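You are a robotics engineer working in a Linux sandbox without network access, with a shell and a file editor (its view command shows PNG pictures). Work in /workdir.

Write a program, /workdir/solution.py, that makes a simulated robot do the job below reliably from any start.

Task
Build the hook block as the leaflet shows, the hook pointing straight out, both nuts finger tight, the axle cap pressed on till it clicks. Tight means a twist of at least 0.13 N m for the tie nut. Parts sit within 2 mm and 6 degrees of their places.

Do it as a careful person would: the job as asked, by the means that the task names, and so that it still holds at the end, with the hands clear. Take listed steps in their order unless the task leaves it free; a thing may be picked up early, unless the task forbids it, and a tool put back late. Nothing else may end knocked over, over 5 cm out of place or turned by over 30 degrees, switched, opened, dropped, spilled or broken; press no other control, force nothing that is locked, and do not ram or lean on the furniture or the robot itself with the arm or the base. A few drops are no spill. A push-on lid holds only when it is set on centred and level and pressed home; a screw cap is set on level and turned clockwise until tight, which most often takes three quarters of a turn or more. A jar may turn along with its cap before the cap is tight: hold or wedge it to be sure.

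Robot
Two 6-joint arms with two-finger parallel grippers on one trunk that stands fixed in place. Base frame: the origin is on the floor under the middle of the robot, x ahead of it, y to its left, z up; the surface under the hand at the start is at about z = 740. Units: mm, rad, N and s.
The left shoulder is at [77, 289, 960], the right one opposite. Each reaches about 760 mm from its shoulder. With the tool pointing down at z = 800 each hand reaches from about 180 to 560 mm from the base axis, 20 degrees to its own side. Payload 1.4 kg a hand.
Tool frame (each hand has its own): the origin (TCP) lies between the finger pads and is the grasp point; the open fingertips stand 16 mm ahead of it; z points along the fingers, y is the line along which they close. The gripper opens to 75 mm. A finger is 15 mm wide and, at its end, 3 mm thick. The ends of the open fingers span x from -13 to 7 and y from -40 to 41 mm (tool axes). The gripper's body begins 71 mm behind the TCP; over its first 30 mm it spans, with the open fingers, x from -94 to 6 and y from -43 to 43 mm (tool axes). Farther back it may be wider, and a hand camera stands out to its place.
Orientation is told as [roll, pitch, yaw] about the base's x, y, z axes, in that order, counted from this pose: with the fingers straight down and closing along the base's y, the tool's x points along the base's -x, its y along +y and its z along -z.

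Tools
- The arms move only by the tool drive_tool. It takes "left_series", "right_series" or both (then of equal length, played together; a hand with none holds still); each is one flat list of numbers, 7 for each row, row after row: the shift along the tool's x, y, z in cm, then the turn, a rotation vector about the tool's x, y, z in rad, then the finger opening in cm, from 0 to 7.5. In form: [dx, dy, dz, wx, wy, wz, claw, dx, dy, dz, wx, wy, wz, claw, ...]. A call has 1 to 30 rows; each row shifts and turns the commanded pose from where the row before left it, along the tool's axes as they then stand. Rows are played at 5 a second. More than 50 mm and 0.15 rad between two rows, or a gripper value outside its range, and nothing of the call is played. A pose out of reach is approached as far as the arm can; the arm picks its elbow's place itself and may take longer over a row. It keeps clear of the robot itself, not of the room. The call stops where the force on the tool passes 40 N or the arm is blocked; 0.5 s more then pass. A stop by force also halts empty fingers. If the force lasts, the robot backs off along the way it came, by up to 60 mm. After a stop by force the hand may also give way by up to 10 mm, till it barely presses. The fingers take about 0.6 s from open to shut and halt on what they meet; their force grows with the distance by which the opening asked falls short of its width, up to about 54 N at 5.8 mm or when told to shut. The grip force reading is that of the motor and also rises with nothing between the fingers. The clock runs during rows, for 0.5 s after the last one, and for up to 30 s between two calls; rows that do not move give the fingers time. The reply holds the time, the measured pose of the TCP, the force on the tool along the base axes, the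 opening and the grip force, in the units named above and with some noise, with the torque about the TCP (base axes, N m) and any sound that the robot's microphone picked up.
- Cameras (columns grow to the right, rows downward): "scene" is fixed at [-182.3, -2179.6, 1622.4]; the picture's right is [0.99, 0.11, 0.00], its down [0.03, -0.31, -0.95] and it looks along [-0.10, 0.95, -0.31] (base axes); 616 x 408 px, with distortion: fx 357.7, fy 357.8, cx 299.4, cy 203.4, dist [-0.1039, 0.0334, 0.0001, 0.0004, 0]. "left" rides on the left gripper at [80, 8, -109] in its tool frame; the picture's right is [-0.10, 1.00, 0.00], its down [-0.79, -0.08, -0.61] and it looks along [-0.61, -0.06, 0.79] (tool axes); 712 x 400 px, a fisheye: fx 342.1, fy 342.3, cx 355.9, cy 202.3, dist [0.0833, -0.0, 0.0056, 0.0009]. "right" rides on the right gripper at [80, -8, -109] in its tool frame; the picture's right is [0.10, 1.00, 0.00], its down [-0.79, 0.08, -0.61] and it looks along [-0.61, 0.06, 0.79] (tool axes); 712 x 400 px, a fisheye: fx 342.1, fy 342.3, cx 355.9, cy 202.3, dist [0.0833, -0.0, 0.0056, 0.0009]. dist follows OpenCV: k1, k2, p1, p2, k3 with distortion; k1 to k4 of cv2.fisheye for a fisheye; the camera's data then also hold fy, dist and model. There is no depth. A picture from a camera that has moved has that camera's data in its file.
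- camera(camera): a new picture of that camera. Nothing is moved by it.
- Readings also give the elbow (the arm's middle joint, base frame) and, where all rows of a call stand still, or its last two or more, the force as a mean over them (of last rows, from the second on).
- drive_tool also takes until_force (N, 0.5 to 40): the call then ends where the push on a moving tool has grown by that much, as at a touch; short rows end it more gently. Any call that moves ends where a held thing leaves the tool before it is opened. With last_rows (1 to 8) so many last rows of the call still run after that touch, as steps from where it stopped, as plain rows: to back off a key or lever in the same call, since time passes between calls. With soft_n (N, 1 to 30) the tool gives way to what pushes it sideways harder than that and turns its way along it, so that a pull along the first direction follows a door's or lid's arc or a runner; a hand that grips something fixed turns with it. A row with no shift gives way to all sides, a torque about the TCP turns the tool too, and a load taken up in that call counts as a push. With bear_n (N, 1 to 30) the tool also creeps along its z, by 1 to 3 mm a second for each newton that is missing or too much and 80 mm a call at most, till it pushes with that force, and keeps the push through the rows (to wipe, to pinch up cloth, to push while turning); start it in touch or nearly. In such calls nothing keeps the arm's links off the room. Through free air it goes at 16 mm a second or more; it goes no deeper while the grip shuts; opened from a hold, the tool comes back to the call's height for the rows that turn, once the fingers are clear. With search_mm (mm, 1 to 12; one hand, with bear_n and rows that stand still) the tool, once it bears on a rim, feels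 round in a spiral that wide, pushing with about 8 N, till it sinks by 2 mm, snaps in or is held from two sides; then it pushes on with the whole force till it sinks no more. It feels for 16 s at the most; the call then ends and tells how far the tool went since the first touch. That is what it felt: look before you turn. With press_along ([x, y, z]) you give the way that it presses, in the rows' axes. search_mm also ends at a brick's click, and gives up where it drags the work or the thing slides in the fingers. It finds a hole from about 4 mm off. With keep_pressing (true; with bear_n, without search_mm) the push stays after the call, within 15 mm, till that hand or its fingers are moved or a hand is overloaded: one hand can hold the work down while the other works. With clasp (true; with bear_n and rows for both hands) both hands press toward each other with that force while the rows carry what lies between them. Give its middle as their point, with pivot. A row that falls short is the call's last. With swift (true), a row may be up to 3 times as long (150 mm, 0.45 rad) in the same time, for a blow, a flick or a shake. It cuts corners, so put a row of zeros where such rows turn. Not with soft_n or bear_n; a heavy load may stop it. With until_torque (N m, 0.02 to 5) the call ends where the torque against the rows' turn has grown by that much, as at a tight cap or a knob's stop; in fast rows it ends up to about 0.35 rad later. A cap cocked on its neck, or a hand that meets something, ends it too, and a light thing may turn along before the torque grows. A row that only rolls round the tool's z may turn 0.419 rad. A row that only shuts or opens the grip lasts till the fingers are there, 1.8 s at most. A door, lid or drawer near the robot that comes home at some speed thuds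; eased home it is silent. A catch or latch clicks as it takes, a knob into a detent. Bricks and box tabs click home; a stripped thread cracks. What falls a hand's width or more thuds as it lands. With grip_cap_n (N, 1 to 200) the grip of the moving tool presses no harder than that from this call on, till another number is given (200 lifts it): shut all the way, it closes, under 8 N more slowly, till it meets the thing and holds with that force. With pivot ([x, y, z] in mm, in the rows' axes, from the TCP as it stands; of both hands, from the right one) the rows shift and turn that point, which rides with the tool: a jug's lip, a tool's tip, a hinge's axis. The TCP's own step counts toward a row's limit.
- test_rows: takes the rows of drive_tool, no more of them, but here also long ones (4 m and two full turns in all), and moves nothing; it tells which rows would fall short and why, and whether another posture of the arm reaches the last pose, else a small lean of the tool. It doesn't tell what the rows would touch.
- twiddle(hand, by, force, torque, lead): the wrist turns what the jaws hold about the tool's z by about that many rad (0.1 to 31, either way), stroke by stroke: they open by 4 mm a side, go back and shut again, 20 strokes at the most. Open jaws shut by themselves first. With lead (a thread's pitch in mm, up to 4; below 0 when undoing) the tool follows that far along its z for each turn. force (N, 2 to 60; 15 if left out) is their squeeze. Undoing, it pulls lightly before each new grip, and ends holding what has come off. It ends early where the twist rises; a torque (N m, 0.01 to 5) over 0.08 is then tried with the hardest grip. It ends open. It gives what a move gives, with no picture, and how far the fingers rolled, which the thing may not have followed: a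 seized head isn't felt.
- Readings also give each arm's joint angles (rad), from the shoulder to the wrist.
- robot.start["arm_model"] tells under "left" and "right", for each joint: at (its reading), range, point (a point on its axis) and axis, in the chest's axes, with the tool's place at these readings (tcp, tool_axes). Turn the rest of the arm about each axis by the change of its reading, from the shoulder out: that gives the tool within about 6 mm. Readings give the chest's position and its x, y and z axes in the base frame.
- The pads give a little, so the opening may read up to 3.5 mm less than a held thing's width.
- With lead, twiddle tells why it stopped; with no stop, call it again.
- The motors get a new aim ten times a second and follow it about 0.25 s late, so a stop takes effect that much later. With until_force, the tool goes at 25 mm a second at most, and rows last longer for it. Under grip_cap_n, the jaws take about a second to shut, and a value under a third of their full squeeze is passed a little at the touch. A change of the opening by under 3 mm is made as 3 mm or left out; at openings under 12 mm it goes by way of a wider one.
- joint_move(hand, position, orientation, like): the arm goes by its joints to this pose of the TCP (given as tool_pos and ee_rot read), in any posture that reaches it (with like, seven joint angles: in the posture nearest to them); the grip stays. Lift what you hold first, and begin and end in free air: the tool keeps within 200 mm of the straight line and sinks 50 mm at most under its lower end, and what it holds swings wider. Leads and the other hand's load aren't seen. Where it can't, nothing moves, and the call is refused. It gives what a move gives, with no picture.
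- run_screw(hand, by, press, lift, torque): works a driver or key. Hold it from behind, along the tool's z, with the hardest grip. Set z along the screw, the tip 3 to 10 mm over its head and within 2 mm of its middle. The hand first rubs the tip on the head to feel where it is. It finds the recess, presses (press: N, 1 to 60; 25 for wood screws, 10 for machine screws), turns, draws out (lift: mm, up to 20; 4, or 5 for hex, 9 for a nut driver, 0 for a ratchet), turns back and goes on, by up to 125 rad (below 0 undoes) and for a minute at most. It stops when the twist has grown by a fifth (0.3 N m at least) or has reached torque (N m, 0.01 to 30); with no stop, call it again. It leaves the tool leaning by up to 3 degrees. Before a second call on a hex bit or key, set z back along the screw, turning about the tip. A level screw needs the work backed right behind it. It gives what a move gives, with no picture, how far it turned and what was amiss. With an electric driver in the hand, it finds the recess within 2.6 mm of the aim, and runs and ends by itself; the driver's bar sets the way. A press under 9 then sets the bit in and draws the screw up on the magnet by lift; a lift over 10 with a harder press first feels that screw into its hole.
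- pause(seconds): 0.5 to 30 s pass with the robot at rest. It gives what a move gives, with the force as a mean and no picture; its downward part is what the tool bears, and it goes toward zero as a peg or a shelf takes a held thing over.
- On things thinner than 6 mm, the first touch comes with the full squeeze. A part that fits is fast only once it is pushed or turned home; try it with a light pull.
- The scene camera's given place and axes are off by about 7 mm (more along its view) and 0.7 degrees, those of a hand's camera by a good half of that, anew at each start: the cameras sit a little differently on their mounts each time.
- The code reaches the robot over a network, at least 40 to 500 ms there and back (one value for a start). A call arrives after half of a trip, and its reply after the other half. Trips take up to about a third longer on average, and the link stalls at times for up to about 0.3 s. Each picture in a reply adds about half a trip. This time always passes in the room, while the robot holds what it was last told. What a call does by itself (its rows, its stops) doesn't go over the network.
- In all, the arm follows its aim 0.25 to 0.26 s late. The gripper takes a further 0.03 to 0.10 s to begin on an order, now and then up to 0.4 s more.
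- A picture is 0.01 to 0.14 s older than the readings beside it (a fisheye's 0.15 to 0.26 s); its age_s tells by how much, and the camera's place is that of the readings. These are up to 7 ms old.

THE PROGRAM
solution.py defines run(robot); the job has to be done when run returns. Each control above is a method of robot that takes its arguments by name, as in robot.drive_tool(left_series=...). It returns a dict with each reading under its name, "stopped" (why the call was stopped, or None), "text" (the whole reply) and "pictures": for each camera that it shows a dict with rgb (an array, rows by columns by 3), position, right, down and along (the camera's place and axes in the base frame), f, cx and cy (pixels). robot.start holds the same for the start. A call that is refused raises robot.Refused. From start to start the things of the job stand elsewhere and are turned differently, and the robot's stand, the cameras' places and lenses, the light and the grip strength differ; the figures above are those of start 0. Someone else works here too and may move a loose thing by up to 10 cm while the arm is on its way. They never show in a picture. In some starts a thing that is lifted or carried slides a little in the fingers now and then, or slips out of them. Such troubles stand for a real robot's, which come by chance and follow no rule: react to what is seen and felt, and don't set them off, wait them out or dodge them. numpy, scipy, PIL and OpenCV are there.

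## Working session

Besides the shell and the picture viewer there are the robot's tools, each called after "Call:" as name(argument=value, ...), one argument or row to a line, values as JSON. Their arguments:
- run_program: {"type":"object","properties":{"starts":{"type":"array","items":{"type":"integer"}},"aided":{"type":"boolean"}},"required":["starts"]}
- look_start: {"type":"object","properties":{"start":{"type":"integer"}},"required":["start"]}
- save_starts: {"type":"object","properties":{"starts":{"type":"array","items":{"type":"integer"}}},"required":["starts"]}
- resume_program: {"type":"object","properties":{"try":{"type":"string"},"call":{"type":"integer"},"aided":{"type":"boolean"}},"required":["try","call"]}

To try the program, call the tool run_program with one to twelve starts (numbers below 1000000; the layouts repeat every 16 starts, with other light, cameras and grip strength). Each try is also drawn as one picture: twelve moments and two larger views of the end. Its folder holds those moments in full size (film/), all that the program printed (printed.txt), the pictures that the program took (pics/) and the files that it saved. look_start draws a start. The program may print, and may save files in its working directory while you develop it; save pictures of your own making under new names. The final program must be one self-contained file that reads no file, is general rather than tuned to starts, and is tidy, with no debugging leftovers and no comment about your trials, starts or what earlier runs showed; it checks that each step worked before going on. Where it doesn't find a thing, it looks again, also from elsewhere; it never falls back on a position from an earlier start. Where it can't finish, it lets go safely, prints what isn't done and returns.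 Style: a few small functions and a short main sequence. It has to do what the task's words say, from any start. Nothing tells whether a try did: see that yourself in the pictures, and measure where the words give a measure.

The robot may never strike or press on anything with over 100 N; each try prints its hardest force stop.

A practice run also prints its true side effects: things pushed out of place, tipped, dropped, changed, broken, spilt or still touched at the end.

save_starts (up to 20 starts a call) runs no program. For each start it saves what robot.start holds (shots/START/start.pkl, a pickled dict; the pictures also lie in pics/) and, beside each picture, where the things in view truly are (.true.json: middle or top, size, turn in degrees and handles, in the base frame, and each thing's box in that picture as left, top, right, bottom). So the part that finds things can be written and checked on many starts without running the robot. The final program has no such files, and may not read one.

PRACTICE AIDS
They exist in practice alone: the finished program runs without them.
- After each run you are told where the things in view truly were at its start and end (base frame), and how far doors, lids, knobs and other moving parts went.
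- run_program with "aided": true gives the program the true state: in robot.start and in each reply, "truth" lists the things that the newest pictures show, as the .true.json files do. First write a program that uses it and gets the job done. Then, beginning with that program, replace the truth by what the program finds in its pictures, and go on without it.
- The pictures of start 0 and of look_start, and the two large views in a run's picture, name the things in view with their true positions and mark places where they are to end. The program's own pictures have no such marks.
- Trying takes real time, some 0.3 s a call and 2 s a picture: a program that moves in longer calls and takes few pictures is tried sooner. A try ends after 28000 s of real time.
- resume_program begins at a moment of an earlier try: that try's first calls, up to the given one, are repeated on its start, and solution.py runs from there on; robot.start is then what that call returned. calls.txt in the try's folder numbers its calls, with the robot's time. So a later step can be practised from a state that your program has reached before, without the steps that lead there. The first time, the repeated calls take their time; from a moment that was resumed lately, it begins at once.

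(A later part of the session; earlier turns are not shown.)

```bash
cd /workdir; cat src/a_geometry.py src/b_outlines.py src/c_view.py src/d_arm.py
```

```text
"""Builds the hook block on its jig, guided by the two hand cameras.

All places are in the jig's frame, in mm: the origin is on the table under the middle of the
studded cheek, z is up and the hook is to point along -y. Poses are 4 x 4 matrices.
"""
import contextlib
import dataclasses
import functools
import itertools

import cv2
import numpy as np
from numpy.linalg import inv, norm
from scipy.ndimage import gaussian_filter1d
from scipy.spatial.transform import Rotation


class Trouble(Exception):
    """A step did not work."""


# ---------------------------------------------------------------- poses

def pose(shift=(0, 0, 0), turn=(0, 0, 0)):
    T = np.eye(4)
    T[:3, 3] = shift
    T[:3, :3] = turn if np.ndim(turn) == 2 else cv2.Rodrigues(np.array(turn, float))[0]
    return T


def spin(yaw):
    return pose(turn=(0, 0, yaw))


def carry(T, points):
    return np.asarray(points) @ T[:3, :3].T + T[:3, 3]


def rotvec(T):
    return Rotation.from_matrix(T[..., :3, :3].reshape(-1, 3, 3)).as_rotvec().reshape(T.shape[:-2] + (3,))


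def nudged(T, step):
    """T turned about its own origin by step[:3] and shifted by step[3:], in the outer axes."""
    return pose(T[:3, 3] + step[3:], pose(turn=step[:3])[:3, :3] @ T[:3, :3])


def gap(A, B):
    """The step that nudges A to B."""
    return np.r_[rotvec(B @ inv(A)), B[:3, 3] - A[:3, 3]]


def raised(T, height):
    return pose((0, 0, height)) @ T


def unit(v):
    return v / (norm(v, axis=-1, keepdims=True) + 1e-12)


def spread(tilt, yaw, level, height):
    """The covariance of a step, from its deviations in rad and mm."""
    return np.diag(np.square([tilt, tilt, yaw, level, level, height]))


def fuse(link, doubt, step, told, before=None):
    """A Kalman update from a fit that made this step under that doubt: the state's step and its covariance."""
    before = link if before is None else before
    return link @ np.linalg.solve(doubt, step), before - link @ told @ inv(np.eye(6) + doubt @ told) @ link.T


def distance_to(solid, points):
    """Signed distance from a solid: (pose of its foot, half width, half length, corner radius, height)."""
    T, half_x, half_y, corner, height = solid
    p = carry(inv(T), points)
    x, y = abs(p[..., 0]) - half_x + corner, abs(p[..., 1]) - half_y + corner
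    side = np.hypot(x.clip(0), y.clip(0)) + np.maximum(x, y).clip(None, 0) - corner
    end = abs(p[..., 2] - height / 2) - height / 2
    return np.hypot(side.clip(0), end.clip(0)) + np.maximum(side, end).clip(None, 0)


def post(x, y, z, radius, height):
    return pose((x, y, z)), radius, radius, radius, height


# ---------------------------------------------------------------- outlines
# An outline has a row for each edge point: its place, the edge's direction (the inside lies to
# its left in a picture) and the colour step from outside to inside (zeros: any step).

ANY, DARK, LIGHT = (0, 0, 0), (-1, 0, 0), (1, 0, 0)
HOOK_HOLE, AXLE, STUDS = -69.0, 24.0, (-30.0, 78.0)
CHEEK_TOP, BLOCK_TOP, AXLE_TOP, STUD_TOP = 16.0, 66.0, 74.0, 83.0


def edge_points(places, directions, cue):
    return np.hstack([places, np.broadcast_to(directions, places.shape), np.broadcast_to(cue, places.shape)])


def line(a, b, cue=ANY, step=3):
    a, b = np.array(a, float), np.array(b, float)
    count = max(2, round(norm(b - a) / step))
    return edge_points(a + np.outer((np.arange(count) + .5) / count, b - a), unit(b - a), cue)


def circle(x, y, z, radius, cue=ANY, count=32):
    angle = np.linspace(0, 2 * np.pi, count, False)
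    c, s = np.cos(angle), np.sin(angle)
    return edge_points(np.c_[x + radius * c, y + radius * s, z + 0 * c], np.c_[-s, c, 0 * c], cue)


def rectangle(half_x, half_y, corner, z, cue, step=6):
    x, y = half_x - corner, half_y - corner
    return np.vstack([line((s * half_x, -s * y, z), (s * half_x, s * y, z), cue, step) for s in (1, -1)]
                     + [line((s * x, s * half_y, z), (-s * x, s * half_y, z), cue, step / 2) for s in (1, -1)])


def facing(outline, eye):
    """Which points of a level outline lie on the side towards the eye."""
    return ((eye[:2] - outline[:, :2]) * outline[:, [4, 3]] * (1, -1)).sum(1) > 0


def lowered(outline, depth):
    return outline - depth * np.eye(9)[2]


def flanks(x, y, low, high, radius, eye, cue=ANY):
    """The two sides of an upright cylinder."""
    away = np.array([x, y, 0]) - eye * (1, 1, 0)
    if norm(away) < 2 * radius:
        return np.empty((0, 9))
    sine = radius / norm(away)
    right, back = np.cross(unit(away), (0, 0, radius)) * np.sqrt(1 - sine ** 2), unit(away) * radius * sine
    foot, head = (x, y, low) - back, (x, y, high) - back
    return np.vstack([line(foot + right, head + right, cue), line(head - right, foot - right, cue)])


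def slab(half_x, half_y, corner, z, near_z, cue, eye):
    """The edges of a plate. Those towards the eye show a little lower than the others."""
    outline = rectangle(half_x, half_y, corner, z, cue)
    outline[facing(outline, eye), 2] = near_z
    return outline


def jig_outline(eye):
    parts = [slab(55.15, 118, 4, 6.8, 1.3, DARK, eye), slab(27.1, 94, 13, 15.5, 14.8, LIGHT, eye),
             circle(0, HOOK_HOLE, 15.4, 7.05, DARK, 16)]
    parts += [circle(x, y, 11.9, 6.7, LIGHT, 12) for x in (-44, 44) for y in (-107, 107)]
    for y, radius, top in (STUDS[0], 5.9, STUD_TOP), (STUDS[1], 5.9, STUD_TOP), (AXLE, 7.9, AXLE_TOP):
        parts += [flanks(0, y, CHEEK_TOP + 8, top - 3, radius, eye), circle(0, y, top + .2, radius - 1.25, ANY, 16)]
    return np.vstack(parts)


JIG_SOLIDS = [(pose(), 55, 118, 3, 8), (pose((0, 0, 8)), 27, 94, 12, 8), post(0, AXLE, 16, 8, AXLE_TOP - 16),
              *(post(0, y, 16, 6, STUD_TOP - 16) for y in STUDS),
              *(post(x, y, 8, 7.5, 5) for x in (-44, 44) for y in (-107, 107))]


def finger_outline(opening):
    """Both fingers as the hand's camera sees them, in the tool's frame."""
    corners = np.array([(-35.8, .55, -24), (-23.3, .55, -4), (-7.15, .55, 16), (4.3, .55, 16), (4.3, 3.4, 16),
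                        (6.5, 6.9, -14.3), (6.5, 14.2, -32), (6.5, 20, -46)]) + (0, opening / 2, 0)
    return np.vstack([line(a, b, DARK, 1.5) for side in (corners[::-1], corners * (1, -1, 1))
                      for a, b in zip(side, side[1:])])


def finger_slices():
    """Points that span one finger, from its inner face outwards, and the gripper's body behind it."""
    levels = [(16, -7.2, 3.4), (-4, -23.3, 5.7), (-14, -29.6, 6.9), (-32, -41, 14.2), (-46, -80, 21), (-56, -90, 27)]
    return np.array([[(x, y, z) for x in (back, 6.5) for y in (0, thick)] for z, back, thick in levels])


# ---------------------------------------------------------------- pictures

CELL = 2
GROUND = np.stack([*np.mgrid[-210:340:CELL, -600:600:CELL], np.full((275, 600), 8.)], -1)


def wood_colour(picture):
    pixels = picture['rgb'][::4, ::4].reshape(-1, 3)
    red, green, blue = pixels.T
    woody = (red > 1.08 * green) & (green > 1.15 * blue) & (blue > .35 * red) & (red > 70)
    return np.median(pixels[woody], axis=0) if woody.sum() > 200 else np.array([170., 135, 90])


# Colours are tested on a picture's tint: its colour divided by that of the table's wood.

def grey(red, green, blue):
    return blue > 1.22 * red


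def white(red, green, blue):
    return (blue > 1.22 * red) & (red > .8)


def dark(red, green, blue):
    return red < .55


def charcoal(red, green, blue):
    return (blue > 1.22 * red) & (red < .65)


def bronze(red, green, blue):
    return blue < .8 * red


def yellow(red, green, blue):
    return (blue < .68 * green) & (green > .8) & (red < 1.35 * green)


def scarlet(red, green, blue):
    return (red > 1.45 * green) & (blue > .8 * green)


def bare(red, green, blue):
    return (abs(blue - red) < .2 * red) & (red > .55)


class View:
    """A hand camera's picture, with the camera's pose."""

    def __init__(self, picture, T, hue):
        self.T, self.lens = T, np.array(picture['dist'])
        self.focal = np.array([picture['f'], picture['fy']])
        self.middle = np.array([picture['cx'], picture['cy']])
        self.rgb, self.soft = picture['rgb'], cv2.GaussianBlur(picture['rgb'], (0, 0), .8)
        self.wood = np.float32(hue / hue[0] * wood_colour(picture)[0])
        self.free = np.ones(self.rgb.shape[:2], np.uint8)

    def project(self, points):
        p = carry(inv(self.T), points)
        r = np.hypot(p[..., :1], p[..., 1:2]) + 1e-9
        angle = np.arctan2(r, p[..., 2:])
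        return self.middle + self.focal * p[..., :2] / r * angle * np.polyval([*self.lens[::-1], 1], angle ** 2)

    def on_level(self, pixels, z):
        """Where the rays through these pixels meet the level z."""
        flat = (np.asarray(pixels, float) - self.middle) / self.focal
        angle = r = norm(flat, axis=-1, keepdims=True) + 1e-9
        for _ in range(10):
            angle = r / np.polyval([*self.lens[::-1], 1], angle ** 2)
        rays = np.concatenate([flat / r * np.sin(angle), np.cos(angle)], -1) @ self.T[:3, :3].T
        return self.T[:3, 3] + rays * (self.T[2, 3] - z) / np.maximum(-rays[..., 2:], 1e-3)

    def hide(self, points):
        """Rules out the pixels that a convex body with these corners covers."""
        cv2.fillConvexPoly(self.free, cv2.convexHull(self.project(points).round().astype(np.int32)), 0)

    def has(self, colour, pixels=None):
        """Which of some pixels, or of all, show a colour."""
        rgb = self.soft if pixels is None else self.sample(self.soft, pixels)
        return colour(*np.moveaxis(rgb / self.wood + .02, -1, 0))

    def contours(self, colour, closing=3):
        mask = cv2.morphologyEx(self.has(colour) * self.free, cv2.MORPH_CLOSE, np.ones((closing, closing), np.uint8))
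        return cv2.findContours(mask, cv2.RETR_EXTERNAL, cv2.CHAIN_APPROX_NONE)[0]

    def ground(self):
        return np.float32(self.project(GROUND))

    def spots(self, colour, least, most, areas):
        """The pixels in the middle of the patches of a colour, within any of some areas of the ground,
        whose half width in mm is between these bounds."""
        mask, middles = np.zeros_like(self.free), set()
        for contour in self.contours(colour, 5):
            small = np.ptp(self.on_level(contour[:, 0], 8), axis=0).max() < 2.5 * most + 20
            cv2.drawContours(mask, [cv2.convexHull(contour) if small else contour], 0, 1, -1)
        for area in areas:
            depth = CELL * cv2.distanceTransform(self.sample(mask, self.ground) * area, cv2.DIST_L2, 5)
            count, labels = cv2.connectedComponents(np.uint8(depth > least))
            cores = (labels == k for k in range(1, count))
            middles |= {tuple(GROUND[core].mean(0)) for core in cores if depth[core].max() < most}
        return [self.project(middle) for middle in sorted(middles)]

    @staticmethod
    def sample(image, pixels):
        return cv2.remap(image, np.atleast_3d(pixels.astype(np.float32)).reshape(len(pixels), -1, 2), None,
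                         cv2.INTER_LINEAR).reshape(pixels.shape[:-1] + image.shape[2:])

    def colours(self, pixels):
        return self.sample(self.rgb, pixels) * (170 / self.wood[0])

    def shows(self, points, solids=()):
        """Which points are in the picture, and hidden neither by the hand nor by one of the solids."""
        seen = self.sample(self.free, self.project(points)) > 0
        sight = points[:, None] + unit(self.T[:3, 3] - points)[:, None] * np.arange(0, 130, 3.)[:, None]
        for solid in solids:
            if distance_to(solid, sight[:, ::10]).min() < 20:
                distance = distance_to(solid, sight)
                seen &= (distance.min(1) > 1.5) | (abs(distance[:, 0]) < 1.5) & (distance.min(1) > -2)
        return seen

    def normals(self, T, outline):
        pixels = self.project(carry(T, outline[:, :3]))
        along = unit(self.project(carry(T, outline[:, :3] + .1 * outline[:, 3:6])) - pixels)
        return pixels, along[:, ::-1] * (1, -1)

    def steps(self, pixels, inward, cue, reach):
        """How strong an edge there is at each half pixel along the normals."""
        offsets = np.arange(-reach - 2, reach + 2.1, .5)
        profile = self.colours(pixels[:, None] + offsets[:, None] * inward[:, None])
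        slope = 2 * gaussian_filter1d(profile, 1.4, axis=1, order=1)
        return offsets, np.where(cue.any(1)[:, None], (slope * cue[:, None]).sum(2), norm(slope, axis=2) / 1.5)

    def edges(self, T, outline, reach):
        """The edge nearest to each point of the outline: its pixel, normal and weight."""
        pixels, inward = self.normals(T, outline)
        offsets, strength = self.steps(pixels, inward, outline[:, 6:], reach)
        left, middle, right = strength[:, 2:-4], strength[:, 3:-3], strength[:, 4:-2]
        peaks = np.where((middle >= left) & (middle > right), middle.clip(0), 0)
        best = np.arange(len(pixels)), (np.sqrt(peaks) * np.exp(-.5 * (offsets[3:-3] / reach) ** 2)).argmax(1)
        fine = (left - right)[best] / np.minimum((left - 2 * middle + right)[best], -1e-6) / 4
        found = pixels + (offsets[3:-3][best[1]] + fine.clip(-.5, .5))[:, None] * inward
        return found, inward, ((peaks[best] - 2) / 8).clip(0, 1)

    def slide(self, T, outline, reach, doubt):
        """The pose shifted, in the likeliest way, to where in the picture the outline matches best."""
        pixels, inward = self.normals(T, outline)
        grid = np.arange(-reach, reach + .1, 1 if reach < 12 else 2)
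        shifts = np.stack(np.meshgrid(grid, grid), -1).reshape(-1, 2)
        places = pixels[:, None] + shifts
        slope = (self.colours(places + inward[:, None]) - self.colours(places - inward[:, None])) / 2
        cue = outline[:, None, 6:]
        strength = np.where(cue.any(2), (slope * cue).sum(2), norm(slope, axis=2) / 1.5)
        match = np.tanh(strength.clip(0) / 15).mean(0) * (1 - .1 * (shifts ** 2).sum(1) / reach ** 2)
        middle = carry(T, outline[:, :3].mean(0))
        slope = self.project(middle + np.eye(3)) - self.project(middle)
        link = doubt[3:, 3:] @ slope
        return pose(link @ np.linalg.solve(slope.T @ link, shifts[match.argmax()])) @ T

    def fit(self, shape, guess, doubt, solids=(), search=0, start=None, reaches=(4, 3, 2, 1.5, 1.5)):
        """Fits a shape's pose. Returns it, the share of its edges that match, and what the picture tells of it."""
        T = guess if start is None else start
        outline = shape(carry(inv(T), self.T[:3, 3]))
        outline = outline[self.shows(carry(T, outline[:, :3]), solids)]
        if len(outline) < 12:
            return guess, 0., np.zeros((6, 6))
        if search:
            return self.fit(shape, guess, doubt, solids, 0, self.slide(T, outline, search, doubt), reaches)
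        trust = inv(doubt)
        for reach in reaches:
            found, inward, weight = self.edges(T, outline, reach)
            for _ in range(2):
                trials = np.array([carry(nudged(T, step), outline[:, :3]) for step in np.eye(7, 6, -1) * 1e-4])
                miss = ((self.project(trials) - found) * inward).sum(2)
                slope, miss = (miss[1:] - miss[0]) * 1e4, miss[0]
                weighted = slope * weight / (1 + (3 * miss / reach) ** 2) / reach ** 2
                told = weighted @ slope.T
                T = nudged(T, -np.linalg.solve(told + trust, weighted @ miss + trust @ gap(guess, T)))
        return T, (weight * np.exp(-miss ** 2)).sum() / (len(miss) + 4), told


# ---------------------------------------------------------------- arms

DOWN = pose(turn=np.diag([-1., 1, -1]))
JOINTS = [0, 1, 3, 4, 5, 6]
TIP = 16.0
OPEN = 75.0
TRAVEL_HEIGHT = 155.0
BEAM = pose((0, 0, 800)), 166, 440, 0, 58  # the robot's base, which overhangs the table, in its own frame


class Arm:
    """An arm and its camera. Its readings are off; a Kalman filter learns by how much from views of the jig.

    The filter's state: a step of the base (6), a step of the flange (6), the joints' offsets (6),
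    their give under weight (6) and their play at the moment (6).
    """
    PLAY = .004
    DOUBT = np.diag(np.square([.008, .008, .08, 40, 40, 5] + [.006] * 3 + [1] * 3 + [.02, .03, .04, .06, .04, .06]
                              + [0, .02, .02, .02, .02, 0] + [PLAY] * 6))

    def __init__(self, robot, side):
        self.robot, self.side, self.sign = robot, side, 1 if side == 'left' else -1
        model, chest = robot.start['arm_model'][side], np.array(robot.start['chest position'])
        self.zero, self.range = np.array(model['at'])[JOINTS], np.array(model['range'])[JOINTS] + (.1, -.1)
        self.axes, self.points = unit(np.array(model['axis'])[JOINTS]), np.array(model['point'])[JOINTS] + chest
        self.flange = pose(model['tcp'] + chest, Rotation.from_matrix(np.transpose(model['tool_axes'])).as_matrix())
        self.mount = pose((80, 8 * self.sign, -109),
                          Rotation.from_euler('xyz', [-37.7, 0, 90 + 5.6 * self.sign], degrees=True).as_matrix())
        self.base = pose((0, 0, -740))
        self.state, self.doubt = np.zeros(30), self.DOUBT
        self.hue, self.opening, self.failed, self.clicked = np.ones(3), OPEN, [], False
        self.kind, self.span, self.match = None, 0, 0.
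        self.grip = self.taken = self.held = np.eye(4)
        self.take(robot.start)
        self.q_seen = self.q

    def take(self, reply):
        """Keeps the readings of a reply."""
        self.reply = reply
        turn = Rotation.from_euler('xyz', reply[self.side + '_ee_rot']).as_matrix()
        self.reading = pose(reply[self.side + '_tool_pos'], turn) @ DOWN
        self.q = np.array(reply[self.side + '_joint angles'])[JOINTS]
        self.width = reply[self.side + '_gripper_width']
        self.clicked |= any(sound in str(reply.get('heard')) for sound in ('snap', 'click'))

    def chain(self, q):
        """The tool's pose as it would be read at these joint angles, and how it moves with each joint."""
        turns = Rotation.from_rotvec(((q - self.zero)[..., None] * self.axes).reshape(-1, 3)).as_matrix()
        links = np.tile(np.eye(4), q.shape + (1, 1))
        links[..., :3, :3] = turns.reshape(q.shape + (3, 3))
        links[..., :3, 3] = self.points - np.einsum('...jab,jb->...ja', links[..., :3, :3], self.points)
        for j in range(1, 6):
            links[..., j, :, :] = links[..., j - 1, :, :] @ links[..., j, :, :]
        T = links[..., 5, :, :] @ self.flange
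        axes = np.einsum('...jab,jb->...ja', links[..., :3, :3], self.axes)
        points = np.einsum('...jab,jb->...ja', links[..., :3, :3], self.points) + links[..., :3, 3]
        return T, np.concatenate([axes, np.cross(axes, T[..., None, :3, 3] - points)], -1)

    def true_pose(self, q, state=None):
        s = self.state if state is None else state
        T, motion = self.chain(q)
        weight = T[..., None, :3, :3] @ (-40, 0, -110)
        lever = (motion[..., 3:] + np.cross(motion[..., :3], weight))[..., 2] / 400
        fading = np.exp(-norm(q - self.q_seen, axis=-1, keepdims=True))
        true = self.chain(q + s[12:18] + s[18:24] * lever + s[24:] * fading)[0]
        return nudged(self.base, s[:6]) @ true @ pose(s[9:12], s[6:9])

    def tool(self, q=None, reading=None):
        """Where the tool truly is."""
        q, reading = (self.q, self.reading) if q is None else (q, reading)
        return self.true_pose(q) @ inv(self.chain(q)[0]) @ reading

    def solve(self, goals):
        """Joint angles for each of these tool poses, and whether they reach it."""
        goals = np.asarray(goals)
        x, y = np.moveaxis((inv(self.base) @ goals)[..., :2, :], -2, 0)
        away, across = x[..., 3] + 1j * y[..., 3] - complex(*self.points[0, :2]), y[..., 1] - 1j * x[..., 1]
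        q = np.tile([0, .6, 1.5, 1, 1.57, 0], away.shape + (1,))
        q[..., 0], q[..., 5] = -self.sign * np.angle([away, away / across])
        scale, (low, high) = np.repeat([1, 1 / 200], 3), self.range.T
        for _ in range(25):
            T = self.true_pose(q)
            miss = np.stack([rotvec(goals @ inv(T)), (goals - T)[..., :3, 3]], -2) @ self.base[:3, :3]
            miss = (miss.reshape(q.shape) * scale)[..., None]
            if abs(miss).max() < 1e-4:
                break
            motion = self.chain(q)[1] * scale
            motion *= np.where((motion @ miss)[..., 0] < 0, q > low, q < high)[..., None]
            damping = (1e-3 + .1 * norm(miss, axis=-2, keepdims=True)) * np.eye(6)
            step = np.linalg.solve(motion @ motion.swapaxes(-1, -2) + damping, motion @ miss)[..., 0]
            q = np.clip(q + step / np.maximum(1, 2 * abs(step).max(-1, keepdims=True)), low, high)
        return q, norm(self.true_pose(q) - goals, axis=(-1, -2)) < .3

    def learn(self, view, q, solids):
        """Fits the jig in a view taken at q; corrects the view and the filter. Returns how well it matched."""
        fading = np.r_[np.ones(24), np.full(6, np.exp(-norm(q - self.q_seen) - .05))]
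        self.state, self.q_seen = self.state * fading, q
        self.doubt = self.doubt * np.outer(fading, fading) + np.diag((1 - fading ** 2) * self.PLAY ** 2)
        before = self.true_pose(q)
        effect = np.array([gap(np.eye(4), before @ inv(self.true_pose(q, self.state + step)))
                           for step in np.eye(30) * 1e-5]).T * 1e5
        doubt = effect @ self.doubt @ effect.T + spread(3e-4, 3e-4, .1, .1)
        search = int(np.clip(4 * np.sqrt(doubt[3, 3] + doubt[4, 4]), 8, 40))
        reaches = (12, 8, 6, 4, 3, 2, 1.5, 1.5) if search > 15 else (5, 4, 3, 2, 1.5, 1.5)
        T, match, told = view.fit(jig_outline, np.eye(4), doubt, solids, search, reaches=reaches)
        if match > .35:
            step, self.doubt = fuse(self.doubt @ effect.T, doubt, gap(np.eye(4), T), told, self.doubt)
            self.state = self.state + step
            view.T = inv(T) @ view.T
        return match

    def find_fingers(self, pictures):
        """Learns from the fingers' outlines where the camera sits on the hand."""
        shifts = []
        for picture in pictures:
            view = View(picture, DOWN @ self.mount, self.hue)
            fits = [view.fit(lambda eye: finger_outline(OPEN), DOWN, spread(.004, .004, 6, 6), search=30,
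                             start=raised(DOWN, z), reaches=(6, 4, 3, 2, 1.5)) for z in (-10, -3, 3, 10)]
            shifts.append(max(fits, key=lambda fit: fit[1])[:2])
        shifts = [gap(DOWN, T) for T, match in shifts if match > .9 * max(match for _, match in shifts)]
        self.mount = inv(nudged(DOWN, np.mean(shifts, axis=0))) @ DOWN @ self.mount

    def view(self, picture, tool, width):
        """A picture as a view, with the hand's own pixels marked."""
        view = View(picture, tool @ self.mount, self.hue)
        slices = finger_slices() + (0, width / 2, 0)
        pieces = [np.vstack(pair) * (1, side, 1) for pair in zip(slices, slices[1:]) for side in (1, -1)]
        pieces.append([(x, y, z) for x in (-90, 7) for y in (-50, 0, 50) for z in (-60, -75)])
        for piece in pieces:
            view.hide(carry(tool, piece))
        view.free = cv2.erode(view.free, np.ones((7, 7), np.uint8), borderValue=0)
        return view

    def drive(self, goals, pace=32, rest=2, **options):
        """Drives through these poses, given as they would be read. Returns whether it stopped early."""
        rows, at = [], self.reading
        for goal in goals:
            shift, turn = (inv(at) @ goal)[:3, 3], rotvec(inv(at) @ goal)
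            count = int(max(norm(shift), norm(turn) * 280) / pace) + 1
            rows += [[*(shift @ pose(turn=turn * k / count)[:3, :3] / count / 10), *(turn / count)] for k in range(count)]
            at = goal
        rows += [[0] * 6] * rest
        for first in range(0, len(rows), 30):
            series = [float(value) for row in rows[first:first + 30] for value in (*row, self.opening / 10)]
            self.take(self.robot.drive_tool(**{self.side + '_series': series}, **options))
            if self.reply['stopped'] or 'out of reach' in self.reply['text']:
                return True
        return False

    def as_read(self, T):
        return self.chain(self.solve(T)[0])[0]

    def go(self, T, within=.6):
        """Goes to a true pose. Each approach ends downwards, so the joints' friction acts as in a further descent."""
        goal = self.as_read(T)
        for share in 1, .8, .5, .5:
            aim = nudged(self.reading, share * gap(self.reading, goal))
            if self.drive([raised(aim, 6), aim], 10):
                raise Trouble('the arm was stopped')
            if norm(gap(self.reading, goal) * (100, 100, 100, 1, 1, .5)) < within:
                break

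    def shift(self, by, pace=8, **options):
        """Shifts the tool from where it was last sent."""
        return self.drive([self.as_read(pose(by) @ self.tool())], pace, **options)

    def outside(self, T):
        """A pose moved ahead as far as the fingertips need to pass the robot's base on their way up or down."""
        tips = [carry(frame, [(x, y, TIP) for x in (-7, 7) for y in (-41, 41)]) for frame in (inv(self.base) @ T, self.as_read(T))]
        return pose((max(0, BEAM[1] + 10 - np.min(tips, (0, 1))[0]), 0, 0)) @ T

    def lift(self, height):
        low = self.outside(raised(self.tool(), 30))
        self.drive(self.as_read([low, raised(low, height - 30)]), 11)

    def rise(self):
        """Lifts the hand clear of the studs."""
        self.lift(max(30, STUD_TOP + TIP + 20 - self.tool()[2, 3]))

    def stir(self, radius, depth):
        """Goes down in small circles, so that a chamfer finds its hole before the push grows."""
        share = np.linspace(0, 1, 29)[1:]
        angle, wide = share * 8 * np.pi, radius * np.minimum(1, 7 * np.minimum(share, 1 - share))
        shifts = np.c_[wide * np.cos(angle), wide * np.sin(angle), -depth * share]
        return self.drive([pose(by) @ self.reading for by in shifts])

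    def jaws(self, opening, force=None):
        self.opening = opening
        self.drive([], rest=3 if force else 2, **({'grip_cap_n': force} if force else {}))

    def press(self, force, rest=6, **options):
        """Creeps straight down till it bears on something with this force."""
        return self.drive([], rest=rest, bear_n=force, press_along=(-self.tool()[2, :3]).tolist(), **options)

    def holds(self):
        return self.kind is not None and -5 < self.width - self.span < 4

    def load(self):
        """The pose of the part in the fingers."""
        return self.tool() @ self.held

    def gauge(self, level):
        """Corrects the held part's distance from the camera, knowing that it rests on this level."""
        T = self.load()
        sight = unit(T[:3, 3] - (self.tool() @ self.mount)[:3, 3])
        shift = sight * sight[2] / (sight[2] ** 2 + .08) * np.clip(level - T[2, 3], -6, 6)
        self.held = self.taken = inv(self.tool()) @ pose(shift) @ T

    def heading(self, place):
        """The direction from the shoulder to a place."""
        x, y = place[:2] - carry(self.base, self.points[0])[:2]
        return np.arctan2(y, x)

    def drawn_in(self, T, elbow=.85):
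        """A pose drawn in towards the shoulder as far as the arm needs, and the joint angles for it."""
        outward = spin(self.heading(T[:3, 3]))[:3, 0]
        poses = [pose(-far * outward) @ T for far in range(0, 200, 10)]
        q, reached = self.solve(poses)
        first = ((q[:, 2] > elbow) & reached | (q[:, 2] > 1.6)).argmax()
        return poses[first], q[first]

    def travel(self, T):
        """Goes to a true pose by way of the travelling height."""
        T = self.outside(T)
        first, last = (self.drawn_in(raised(end, max(0, TRAVEL_HEIGHT - end[2, 3])), .3)[1] for end in (self.tool(), T))
        way = self.chain(np.linspace(first, last, int(abs(last - first).max() / .3) + 2))[0]
        way[:, 2, 3] = np.linspace(way[0, 2, 3], way[-1, 2, 3], len(way))
        if self.drive([*way, self.as_read(T)]):
            raise Trouble('the arm was stopped on its way')

    def snap(self):
        """A picture, with the readings that belong to it."""
        return self.robot.camera(camera=self.side)['pictures'][self.side], self.q, self.reading

    def look(self):
        return self.view(self.snap()[0], self.tool(), self.width)

    def park(self):
        self.travel(self.base @ pose((220, 470 * self.sign, 960)) @ DOWN)
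```

```bash
cd /workdir; cat src/e_survey.py src/f_parts.py src/g_finding.py
```

```text
# ---------------------------------------------------------------- the jig and the arms' calibration

def hand_pose(x, y, z, yaw=0., tilt=0.):
    """A tool pose. With no yaw the fingers close along y; a tilt points them ahead."""
    return pose((x, y, z)) @ spin(yaw) @ pose(turn=(0, -tilt, 0)) @ DOWN


def long_axis(points):
    """The middle, heading, length and width of the level box round some points."""
    middle, sides, angle = cv2.minAreaRect(np.float32(points[:, :2]))
    return middle, np.radians(angle) - (sides[0] > sides[1]) * np.pi / 2, max(sides), min(sides)


def spot_jig(view):
    """The jig's most likely pose in a view that is not yet calibrated, and how well it matches."""
    best = np.eye(4), 0.
    for contour in view.contours(yellow, 13):
        middle, heading, length, width = long_axis(view.on_level(contour[:, 0], CHEEK_TOP))
        for flip in (0, np.pi) if 150 < length < 230 and 30 < width < 90 else ():
            fit = view.fit(jig_outline, pose((*middle, 0)) @ spin(heading + flip), spread(.06, .06, 15, 12),
                           search=16, reaches=(10, 8, 6, 4, 3, 2, 1.5))
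            best = max(best, fit[:2], key=lambda fit: fit[1])
    return best


def tour(arm, lift=0, yaw=0):
    """Takes the camera over the arm's side of the table, halting at each view point."""
    arm.opening = OPEN
    for x, y, tilt in (220, 420, 0), (230, 110, 0), (350, -20, 0), (470, 70, .3), (480, 370, .3), (360, 400, 0):
        arm.travel(arm.drawn_in(arm.base @ hand_pose(x, y * arm.sign, 950 + lift, yaw, tilt))[0])
        yield


def calibrate(arm):
    """Looks over the arm's side of the table, finds the jig and calibrates the arm on it. Returns the views."""
    shots = [arm.snap() for _ in tour(arm)]
    arm.hue = np.median([wood_colour(picture) for picture, _, _ in shots], axis=0)
    arm.find_fingers([picture for picture, _, _ in shots])
    spots = [spot_jig(arm.view(picture, arm.tool(q, reading), OPEN)) for picture, q, reading in shots]
    order = np.argsort([-match for _, match in spots])
    jig, match = spots[order[0]]
    if match < .5:
        raise Trouble('the jig was not found')
    arm.base = inv(pose(jig[:3, 3] * (1, 1, 0)) @ spin(rotvec(jig)[2])) @ arm.base
    for picture, q, reading in (shots[k] for k in order):
        arm.learn(arm.view(picture, arm.tool(q, reading), OPEN), q, JIG_SOLIDS)
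    for yaw, tilt in (-1.4, 0), (0, .35), (1.4, 0):
        stand = hand_pose(0, 0, 170, arm.heading(np.zeros(2)) + yaw, tilt) @ pose((25 + 100 * tilt, 0, 0))
        arm.travel(arm.drawn_in(stand)[0])
        shots.append(arm.snap())
        arm.learn(arm.view(shots[-1][0], arm.tool(), OPEN), arm.q, JIG_SOLIDS)
    arm.doubt = arm.DOUBT / 4
    for picture, q, reading in (shots[k] for k in (7, 6, 8, *order)):
        arm.learn(arm.view(picture, arm.tool(q, reading), OPEN), q, JIG_SOLIDS)
    return [arm.view(picture, arm.tool(q, reading), OPEN) for picture, q, reading in shots]


# ---------------------------------------------------------------- parts
# A part's frame has its origin at the lowest point of its axis, as it sits in the block.

HOOK = np.array([(0, -25, 6), (0, -32, 6), (-1.4, -42, 6), (-7.7, -51.5, 6.2), (-14.6, -59.6, 6.7), (-18.6, -68.1, 7.1),
                 (-18.6, -75.8, 7.3), (-15.1, -83.4, 7.3), (-8.7, -88.8, 6.9), (-.2, -90.8, 6.6), (8.6, -88.6, 6.3),
                 (15.4, -82.7, 5.9), (18.4, -74.1, 4.8), (18.1, -63.8, 3.6)])
CHEEK_HOLES = (HOOK_HOLE, 7.05), (STUDS[0], 6.5), (AXLE, 8.5), (STUDS[1], 6.5)


def flip(height):
    return pose((0, 0, height), (np.pi, 0, 0))


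def from_either_end(outline, height):
    """The outline of a part whose ends are alike, from that of its upper end."""
    def seen(eye):
        T = np.eye(4) if eye[2] > height / 2 else flip(height)
        points = outline(carry(T, eye))
        return np.hstack([carry(T, points[:, :3]), points[:, 3:6] @ T[:3, :3].T, points[:, 6:]])
    return seen


def ring_outline(radius, bore, height, cue):
    def outline(eye):
        top, bottom = (circle(0, 0, z, radius, cue, int(20 + 1.2 * radius)) for z in (height - .5, .5))
        near = facing(top, eye)
        top[near, 6:] = ANY
        hole = circle(0, 0, height - .3, bore, DARK, 28 * bool(bore))
        side = [top[near], bottom[near], flanks(0, 0, 1, height - 1, radius, eye, cue)]
        return np.vstack(side + [top[~near], hole] * int(eye[2] - height > .12 * norm(eye)))
    return from_either_end(outline, height)


def washer_outline(eye):
    """From afar a washer is told by its blue; close by, where the hand shades it, by any edge."""
    close = norm(eye) < 162
    rim, hole = circle(0, 0, 2.8, 19, (0, 0, not close), 48), circle(0, 0, 2.8, 8.45, (0, 0, close - 1), 24)
    near, far = facing(rim, eye), ~facing(hole, eye)
    if close:
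        return np.vstack([rim, hole, lowered(rim[near], 2.6), lowered(hole[far], 2.6)])
    return np.vstack([rim[~near], hole[~far], lowered(rim[near], .8), lowered(hole[far], 1.3)])


def sheave_outline(eye):
    top, bottom = (circle(0, 0, z, 41.8, DARK, 72) for z in (15.5, .5))
    top[facing(top, eye), 6:] = ANY
    return np.vstack([top, bottom[facing(bottom, eye)], circle(0, 0, 15.7, 12.5, ANY, 32)])


def nut_outline(eye):
    corners = circle(0, 0, 11.5, 10.9, count=6)[:, :3]
    top = np.vstack([line(a, b, ANY, 2) for a, b in zip(corners, np.roll(corners, -1, 0))])
    near, hole = top[facing(top, eye)], circle(0, 0, 11.7, 6.3, ANY if norm(eye) < 162 else DARK, 24)
    if eye[2] < .6 * norm(eye):
        ridges = [line(corner, corner - (0, 0, 11), ANY, 1.5) for corner in corners if corner @ unit(eye * (1, 1, 0)) > -5]
        return np.vstack([lowered(near, 11), *ridges, *([top, hole] if eye[2] > .25 * norm(eye) else [near])])
    return np.vstack([top, hole] + [lowered(near, 11)] * int(norm(eye) < 162))


def crosshead_outline(eye):
    middle, half = np.array([0, 0, 28]), np.array([15.55, 21.4, 19.9])
    normals = np.vstack([np.eye(3), -np.eye(3)])
    lit = normals @ (eye - middle) > abs(normals) @ half
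    parts = []
    for first, second in itertools.combinations(range(6), 2):
        centre, along = middle + (normals[first] + normals[second]) * half, np.cross(*normals[[first, second]]) * half
        if along.any() and (lit[first] or lit[second]):
            parts.append(line(centre - along * .9, centre + along * .9))
    parts += [circle(0, 0, z, 6.85, LIGHT, 24) for z, seen in ((54.7, lit[2]), (1.3, lit[5])) if seen]
    hook = np.vstack([np.linspace(a, b, 3, False) for a, b in zip(HOOK, HOOK[1:])])
    spine = np.c_[hook[:, :2], np.full(len(hook), 28)]
    along = unit(np.gradient(spine, axis=0))
    aside = unit(np.cross(along, eye - spine)) * hook[:, 2:]
    return np.vstack(parts + [edge_points(spine + side * aside, side * along, (.3, -1.5, 0)) for side in (1, -1)])


def cheek_outline(eye):
    return np.vstack([slab(27, 94, 13, 7.5, 1, (.6, 0, -1), eye),
                      *(circle(0, y, 7.6, radius, DARK, 24) for y, radius in CHEEK_HOLES)])


def ring(radius, z):
    return circle(0, 0, z, radius, count=12)[:, :3]


def grip(z, tilt=0., x=0., y=0., yaw=0.):
    """The tool's pose on a part, with the lowest spot of the fingertips at this place."""
    lowest = -1.4 + 5.4 * np.clip(tilt / .3, -1, 1)
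    return hand_pose(x, y, z, yaw, tilt) @ pose((-lowest, 0, -TIP))


def end_grip(roll, yaw):
    """A grip on the two end faces of the crosshead, rolled about the hook's shank."""
    return pose((0, 0, 28), (0, roll, 0)) @ grip(8, yaw=yaw)


def either_end(turns, height):
    return np.concatenate([turns, turns @ flip(height)])


def lying(height, turn=(0, 0, 0), anchor=(0, 0, 0)):
    """How a part lies: turned so, with a point of it at this height."""
    return pose((0, 0, height), turn) @ pose(-np.array(anchor))


def hook_ways(*ways):
    return [lying(height, Rotation.from_euler('yx', (roll, dip)).as_matrix(), (0, 0, 28)) for height, roll, dip in ways]


TILTS = (0, .2, .4, .6, .75, .92, -.25, -.5, -.65)
ACROSS = np.pi / 2, -np.pi / 2
ROUND = np.array([spin(k * np.pi / 12) for k in range(24)])


@dataclasses.dataclass
class Look:
    """How a part shows on the table."""
    spot: tuple  # the colour and the bounds on the half width of its patch, and the point in the middle of that
    marks: list  # colours, with the points that show them
    ways: list = (np.eye(4),)  # the ways it lies, before a turn about the upright
    wobble: float = .004       # by how much it may lean otherwise than its ways
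    odds: float = 1.

    def doubt(self):
        """How far a first guess at its pose may be off."""
        return spread(self.wobble, .2, 6, .3 + 20 * self.wobble)

    def and_leaning(self, *ways):
        """This look, and that of the part when it has come to lie on something."""
        colour, least, most, middle = self.spot
        return [self, Look((colour, least * .6, most, middle), self.marks, ways, .15, .9)]

    def and_lying(self, radius, height, turn=0.):
        """This look of a round part, and that of the part when it has fallen over."""
        colour, way = self.spot[0], lying(radius, (0, np.pi / 2, 0), (0, 0, height / 2)) @ spin(turn)
        along = np.linspace((3 - height / 2, 0, 2 * radius), (height / 2 - 3, 0, 2 * radius), 8)
        around = circle(0, 0, 0, 1, count=12)[:, :3] * (height / 2 + 13, radius + 11, 0) + (0, 0, radius)
        marks = [(colour, carry(inv(way), along)), (other_than(colour), carry(inv(way), around))]
        return [self, Look((colour, 3, 20, carry(inv(way), (0, 0, 1.6 * radius))), marks, [way], odds=.9)]


def other_than(colour):
    return lambda *tint: ~colour(*tint)


@dataclasses.dataclass(eq=False)
class Kind:
    """A kind of part."""
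    name: str
    count: int
    bodies: list      # its solids
    outline: object
    looks: list       # its usual look, and that after a fall if it differs
    grips: dict       # for each of the fingers' openings on it, the tool's poses
    force: float
    alike: np.ndarray  # the turns that leave it the same
    sway: float = .01  # by how much it may swing in the fingers
    play: float = .3   # by how much it may creep sideways in them
    spare: float = 14.  # how much wider than the part the fingers open
    holds: np.ndarray = None  # the poses, relative to its own, at which it can be taken
    stands: list = (np.eye(4),)  # the ways in which it may be set down
    rough: list = ()  # openings and grips that only serve to move it to a better place

    def __post_init__(self):
        pairs = [(width, grip) for width, grips in self.grips.items() for grip in grips]
        self.exact = np.arange(len(pairs) + len(self.rough)) < len(pairs)
        self.widths, self.grips = map(np.array, zip(*pairs, *self.rough))
        self.holds = self.alike if self.holds is None else self.holds
        self.top = self.bodies[0][0][2, 3] + self.bodies[0][4]

    def solids(self, T):
        return [(T @ body[0], *body[1:]) for body in self.bodies]

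    def turned(self, way):
        """All the different turns about the upright of a way to lie."""
        return ROUND[:24 // len(self.alike) if way[2, 2] == 1 else 24] @ way


def toppling(name, radius, height, outline, looks, grips, force, alike, rough=()):
    """A kind of round part of which there are two. One that has fallen over is turned and stood up in steps."""
    way = looks[1].ways[0]
    rough = [*rough, *((width, inv(way) @ grip(z, tilt, yaw=yaw)) for width, yaw in ((2 * radius, 0), (height, np.pi / 2))
                       for z, tilt in ((0, 0), (0, .4), (0, .75), (5, 0)))]
    return Kind(name, 2, [post(0, 0, 0, radius, height)], outline, looks, grips, force, alike,
                holds=either_end(alike, height), stands=[np.eye(4), way], rough=rough)


WASHER = Kind('washer', 3, [post(0, 0, 0, 19, 3)], washer_outline,
              [Look((white, 11, 26, (0, 0, 3)),
                    [(white, ring(11.5, 3)), (white, ring(16.5, 3)), (other_than(white), ring(24, 3))],
                    [lying(0), lying(16), lying(5, (.25, 0, 0)), lying(10, (.55, 0, 0))], .15)],
              {38: [grip(z, tilt) for z in (0, -4) for tilt in TILTS]}, 50, ROUND, .05)
BUSH = toppling('bush', 12, 16, ring_outline(11.8, 8.45, 16, ANY),
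                Look((bronze, 7, 22, (0, 0, 8)), [(bronze, ring(10, 16)), (bronze, ring(9, 7))]).and_lying(12, 16),
                {24: [grip(0, tilt) for tilt in TILTS]}, 40, ROUND)
SHEAVE = Kind('sheave', 2, [post(0, 0, 0, 42, 16)], sheave_outline,
              Look((grey, 35, 56, (0, 0, 12)), [(grey, ring(37, 16)), (grey, ring(24, 16))])
              .and_leaning(lying(16), lying(6, (.14, 0, 0)), lying(12, (.3, 0, 0))),
              {32.5: [grip(9, tilt, -4 * np.clip(tilt / .3, -1, 1), y) for y in (25, -25) for tilt in (0, .2, .4, .55, -.2)]},
              60, ROUND, sway=.08, play=4, spare=9)
SPACER = toppling('spacer', 10, 42, ring_outline(9.9, 6.4, 42, ANY),
                  Look((grey, 6, 19, (0, 0, 42)), [(grey, ring(8.3, 42)), (dark, ring(2, 42))]).and_lying(10, 42),
                  {20: [grip(22, tilt) for tilt in TILTS]}, 40, ROUND)
HOOK_RESTS = hook_ways((28.6, 0, .25), (18, 1.57, -.15), (18, -1.57, -.15), (36.5, 0, 0), (28.6, np.pi, .25))
CROSSHEAD = Kind('crosshead', 1, [(pose((0, 0, 7.5)), 16, 22, 1, 41), post(0, 0, 0, 7, 56),
                                  (pose((0, -36, 22)), 6, 15, 1, 12), post(0, -73, 21, 25, 14)], crosshead_outline,
                 Look((scarlet, 13, 36, (0, -68, 28)),
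                      [(scarlet, np.c_[HOOK[4:, :2], [28] * 10]), *((dark, ring(12, z) * (1, 1.4, 1)) for z in (17, 39))],
                      HOOK_RESTS, .15)
                 .and_leaning(*hook_ways(*((30 + 20 * dip, k * np.pi / 4, dip) for k in range(8) for dip in (-.1, .35)))),
                 {32: [grip(26, tilt, y=y, yaw=yaw) for yaw, y in zip(ACROSS, (-16, -11)) for tilt in (0, .2, .4, .6, -.25)],
                  44: [end_grip(side * roll, yaw) for yaw in (0, np.pi) for side in (1, -1) for roll in (.8, 1.57, 2.35)]},
                 60, ROUND[:1], .2, 1.2, stands=HOOK_RESTS[:3])
CHEEK = Kind('drilled cheek', 1, [(pose(), 27, 94, 12, 8)], cheek_outline,
             Look((yellow, 18, 40, (0, 0, 8)),
                  [(yellow, rectangle(20, 84, 8, 8, ANY, 20)[:, :3]), (dark, np.array([(0, y, 8) for y, _ in CHEEK_HOLES]))],
                  [lying(0), lying(16)])
             .and_leaning(*(lying(10, side * np.array(turn)) for side in (1, -1) for turn in ((.1, 0, 0), (0, .35, 0)))),
             {54: [grip(0, tilt, yaw=yaw) for yaw in ACROSS for tilt in (0, .2, .4)]}, 60, ROUND[:1], sway=.05, spare=20,
             holds=np.array([pose((0, 0, -18 * abs(roll)), (0, roll, 0)) for roll in np.linspace(-.3, .3, 9)]),
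             rough=[*((54, grip(0, tilt, yaw=yaw)) for yaw in ACROSS for tilt in (.6, .75)),
                    *((21, grip(2, tilt, x, AXLE, yaw)) for x in (16, -16) for yaw in ACROSS for tilt in (0, .3))])
NUT = toppling('nut', 11, 12, from_either_end(nut_outline, 12),
               Look((grey, 6, 17, (0, 0, 12)), [(grey, ring(8, 12))]).and_lying(9.5, 12, np.pi / 2),
               {19: [grip(0, tilt) for tilt in TILTS]}, 25, ROUND[::4], [(22, grip(0, tilt, yaw=np.pi / 2)) for tilt in (.92, -.65)])
CAP = Kind('axle cap', 1, [post(0, 0, 0, 13, 13)], ring_outline(12.8, 0, 12.5, DARK),
           [Look((charcoal, 8, 21, (0, 0, 12)), [(charcoal, ring(9, 13)), (charcoal, ring(3, 13))])],
           {26: [grip(0, tilt) for tilt in TILTS]}, 25, ROUND)
HOOK_END = dataclasses.replace(CROSSHEAD, grips={49: [grip(20, tilt, -1.3, -73, yaw) for yaw in ACROSS for tilt in TILTS]})
KINDS = WASHER, BUSH, SHEAVE, SPACER, CROSSHEAD, CHEEK, NUT, CAP


@dataclasses.dataclass(eq=False)
class Part:
    """A part that has been seen: where it is, how well it matched, in which view and with which look."""
    kind: Kind
    T: np.ndarray
    score: float = 0.
    view: View = None
    look: Look = None

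    def __post_init__(self):
        self.look = self.look or self.kind.looks[-1 if abs(self.T[2, 2]) < .5 else 0]

    def solids(self):
        return self.kind.solids(self.T)

    def middle(self):
        return carry(self.T, self.look.spot[3])

    def sunken(self):
        """Whether it would have to lie within the jig's plate."""
        T, half_width, _, _, height = self.solids()[0]
        x, y, z = carry(T, (0, 0, height / 2))
        return z - min(half_width, height / 2) < 5 and distance_to(JIG_SOLIDS[0], (x, y, 4)) < 0

    def same_as(self, other):
        return self.kind is other.kind and norm(self.middle() - other.middle()) < .6 * self.kind.widths[0] + 4


# ---------------------------------------------------------------- finding things

SURE = .33


def colour_match(view, look, poses, solids=()):
    """For each pose, the share of a look's marks in sight that show their colour."""
    hits, count = 0, 0
    for colour, points in look.marks:
        points = points @ poses[:, :3, :3].swapaxes(1, 2) + poses[:, None, :3, 3]
        seen = view.shows(points.reshape(-1, 3), solids).reshape(len(poses), -1)
        hits += (view.has(colour, view.project(points)) * seen).mean(1)
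        count += seen.mean(1)
    return look.odds * hits / (count + .05 * len(look.marks))


def match(view, guess, doubt, solids=(), search=5, glare=0.):
    """A part fitted to a view. Its colours count as matching by at least the share put down to glare."""
    T, edges, _ = view.fit(guess.kind.outline, guess.T, doubt, solids, search)
    return Part(guess.kind, T, edges * max(glare, colour_match(view, guess.look, T[None], solids)[0]), view, guess.look)


def sightings(view, kind, look, solids, areas):
    """What in a view might be a part of this kind with this look."""
    colour, least, most, middle = look.spot
    for pixel in view.spots(colour, least, most, areas):
        tries = []
        for way in look.ways:
            poses = kind.turned(way)
            centres = poses[:, :3, :3] @ middle + poses[:, :3, 3]
            place = view.on_level(pixel, centres[0, 2])
            poses[:, :3, 3] += place - centres
            shares = colour_match(view, look, poses)
            if shares.max() > .4 and view.shows(place[None], solids)[0]:
                best = np.argsort(-shares)[:2] if np.ptp(shares) > .25 else range(0, len(poses), 2)
                tries += [match(view, Part(kind, poses[k], look=look), look.doubt(), solids) for k in best]
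        yield from sorted(tries, key=lambda part: -part.score)[:2]


def agreed(part, views, solids):
    """A sighting refined in the views that have it nearest. Its score is how well the best three match."""
    views = [view for view in views if view.shows(part.middle()[None], solids)[0]]
    T, doubt, scores = part.T, part.look.doubt(), []
    for view in sorted(views, key=lambda view: (view is not part.view, norm(view.T[:3, 3] - part.middle())))[:5]:
        wider = doubt + spread(.01, .01, (norm(view.T[:3, 3] - part.middle()) / 220) ** 2, 1)
        fitted, edges, told = view.fit(part.kind.outline, T, wider, solids, 6)
        scores.append(edges * colour_match(view, part.look, fitted[None], solids)[0])
        if scores[-1] > .3:
            step, doubt = fuse(doubt, wider, gap(T, fitted), told)
            T = nudged(T, step)
    best = sorted(scores)[-3:]
    return dataclasses.replace(part, T=T, score=sum(best) / (len(best) + .2))


def vacant(solids):
    """Which cells of the ground these solids leave free."""
    return np.all([distance_to(solid, GROUND) > 3 for solid in solids], axis=0)


def find_parts(views, solids, lost=None, areas=(True,)):
    """The parts that the views show, the surest first. One of the lost kind may have fallen."""
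    seen = [part for view in views for kind in KINDS for look in kind.looks[:2 if kind is lost else 1]
            for part in sightings(view, kind, look, solids, areas if kind is lost else (True,)) if part.score > .3]
    tried = []
    for part in sorted(seen, key=lambda part: -part.score):
        if sum(other.same_as(part) and other.look is part.look for other in tried) < 3:
            tried.append(agreed(part, views, solids))
    found = []
    for part in sorted(tried, key=lambda part: -part.score):
        thick = [solid for other in found if WASHER not in (other.kind, part.kind) for solid in other.solids()]
        if part.score > SURE and not any(map(part.same_as, found)) and part.view.shows(part.middle()[None], thick)[0]:
            found.append(part)
    return found


def in_sight(view, part, solids):
    points = carry(part.T, np.vstack([points for _, points in part.look.marks]))
    return norm(view.T[:3, 3] - part.middle()) < 400 and view.shows(points, solids).mean() > .6


def gone(part, views, solids):
    """Whether the views show a part's place, and none of them shows the part there."""
    scores = [match(view, part, part.look.doubt(), solids).score for view in views if in_sight(view, part, solids)]
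    return bool(scores) and max(scores) < .25


def ground_share(views, colour):
    """For each cell of the ground, the share of the views that show it in this colour."""
    free = np.array([view.sample(view.free, view.ground) for view in views])
    hits = np.array([view.has(colour, view.ground) for view in views])
    return (hits * free).sum(0) / (free.sum(0) + .1)


def patches(cells, least):
    """The connected patches among some cells that are more than so wide, as points."""
    cells = cv2.morphologyEx(np.uint8(cells), cv2.MORPH_OPEN, np.ones((least // CELL,) * 2, np.uint8))
    count, labels = cv2.connectedComponents(cells)
    return [GROUND[labels == k] for k in range(1, count)]


def find_table(views):
    """For each cell of the ground, how far it is from the table's edge."""
    top = np.zeros(GROUND.shape[:2], np.uint8)
    cells = (max(patches(ground_share(views, bare) > .6, 12), key=len) - GROUND[0, 0])[:, 1::-1] / CELL
    cv2.fillConvexPoly(top[1:, 1:], cv2.convexHull(np.int32(cells) - 1), 1)
    return CELL * cv2.distanceTransform(top, cv2.DIST_L2, 5)


def find_leaflet(views):
    """The standing leaflet as a solid, found from the line on which its front meets the table."""
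    for points in patches((ground_share(views, grey) > .5) & (ground_share(views, white) > .3), 12):
        ys = np.unique(points[:, 1])
        foot = np.array([(points[points[:, 1] == y, 0].min(), y) for y in ys])
        dx, dy, x, y = cv2.fitLine(np.float32(foot), cv2.DIST_L1, 0, .01, .01)[:, 0]
        ends = ys[abs(foot[:, 0] - x - (ys - y) * dx / dy) < 10]
        if len(ends) * CELL > 250:
            front = pose((x + (ends.mean() - y) * dx / dy, ends.mean(), 0)) @ spin(-np.arctan(dx / dy))
            return [(front @ pose(turn=(0, .35, 0)) @ pose((60, 0, 0)), 60, max(np.ptp(ends) / 2, 210), 0, 282)]
    return []


def find_rests(views, solids):
    """The low rests on the table as solids."""
    cells = (ground_share(views, charcoal) > .3) & (ground_share(views, bare) < .15) & vacant(solids)
    boxes = [long_axis(points) for points in patches(cells, 14)]
    return [(pose((*middle, 0)) @ spin(heading), width / 2, length / 2, 2, 16)
            for middle, heading, length, width in boxes if 55 < length < 240 and 25 < width < 90]
```

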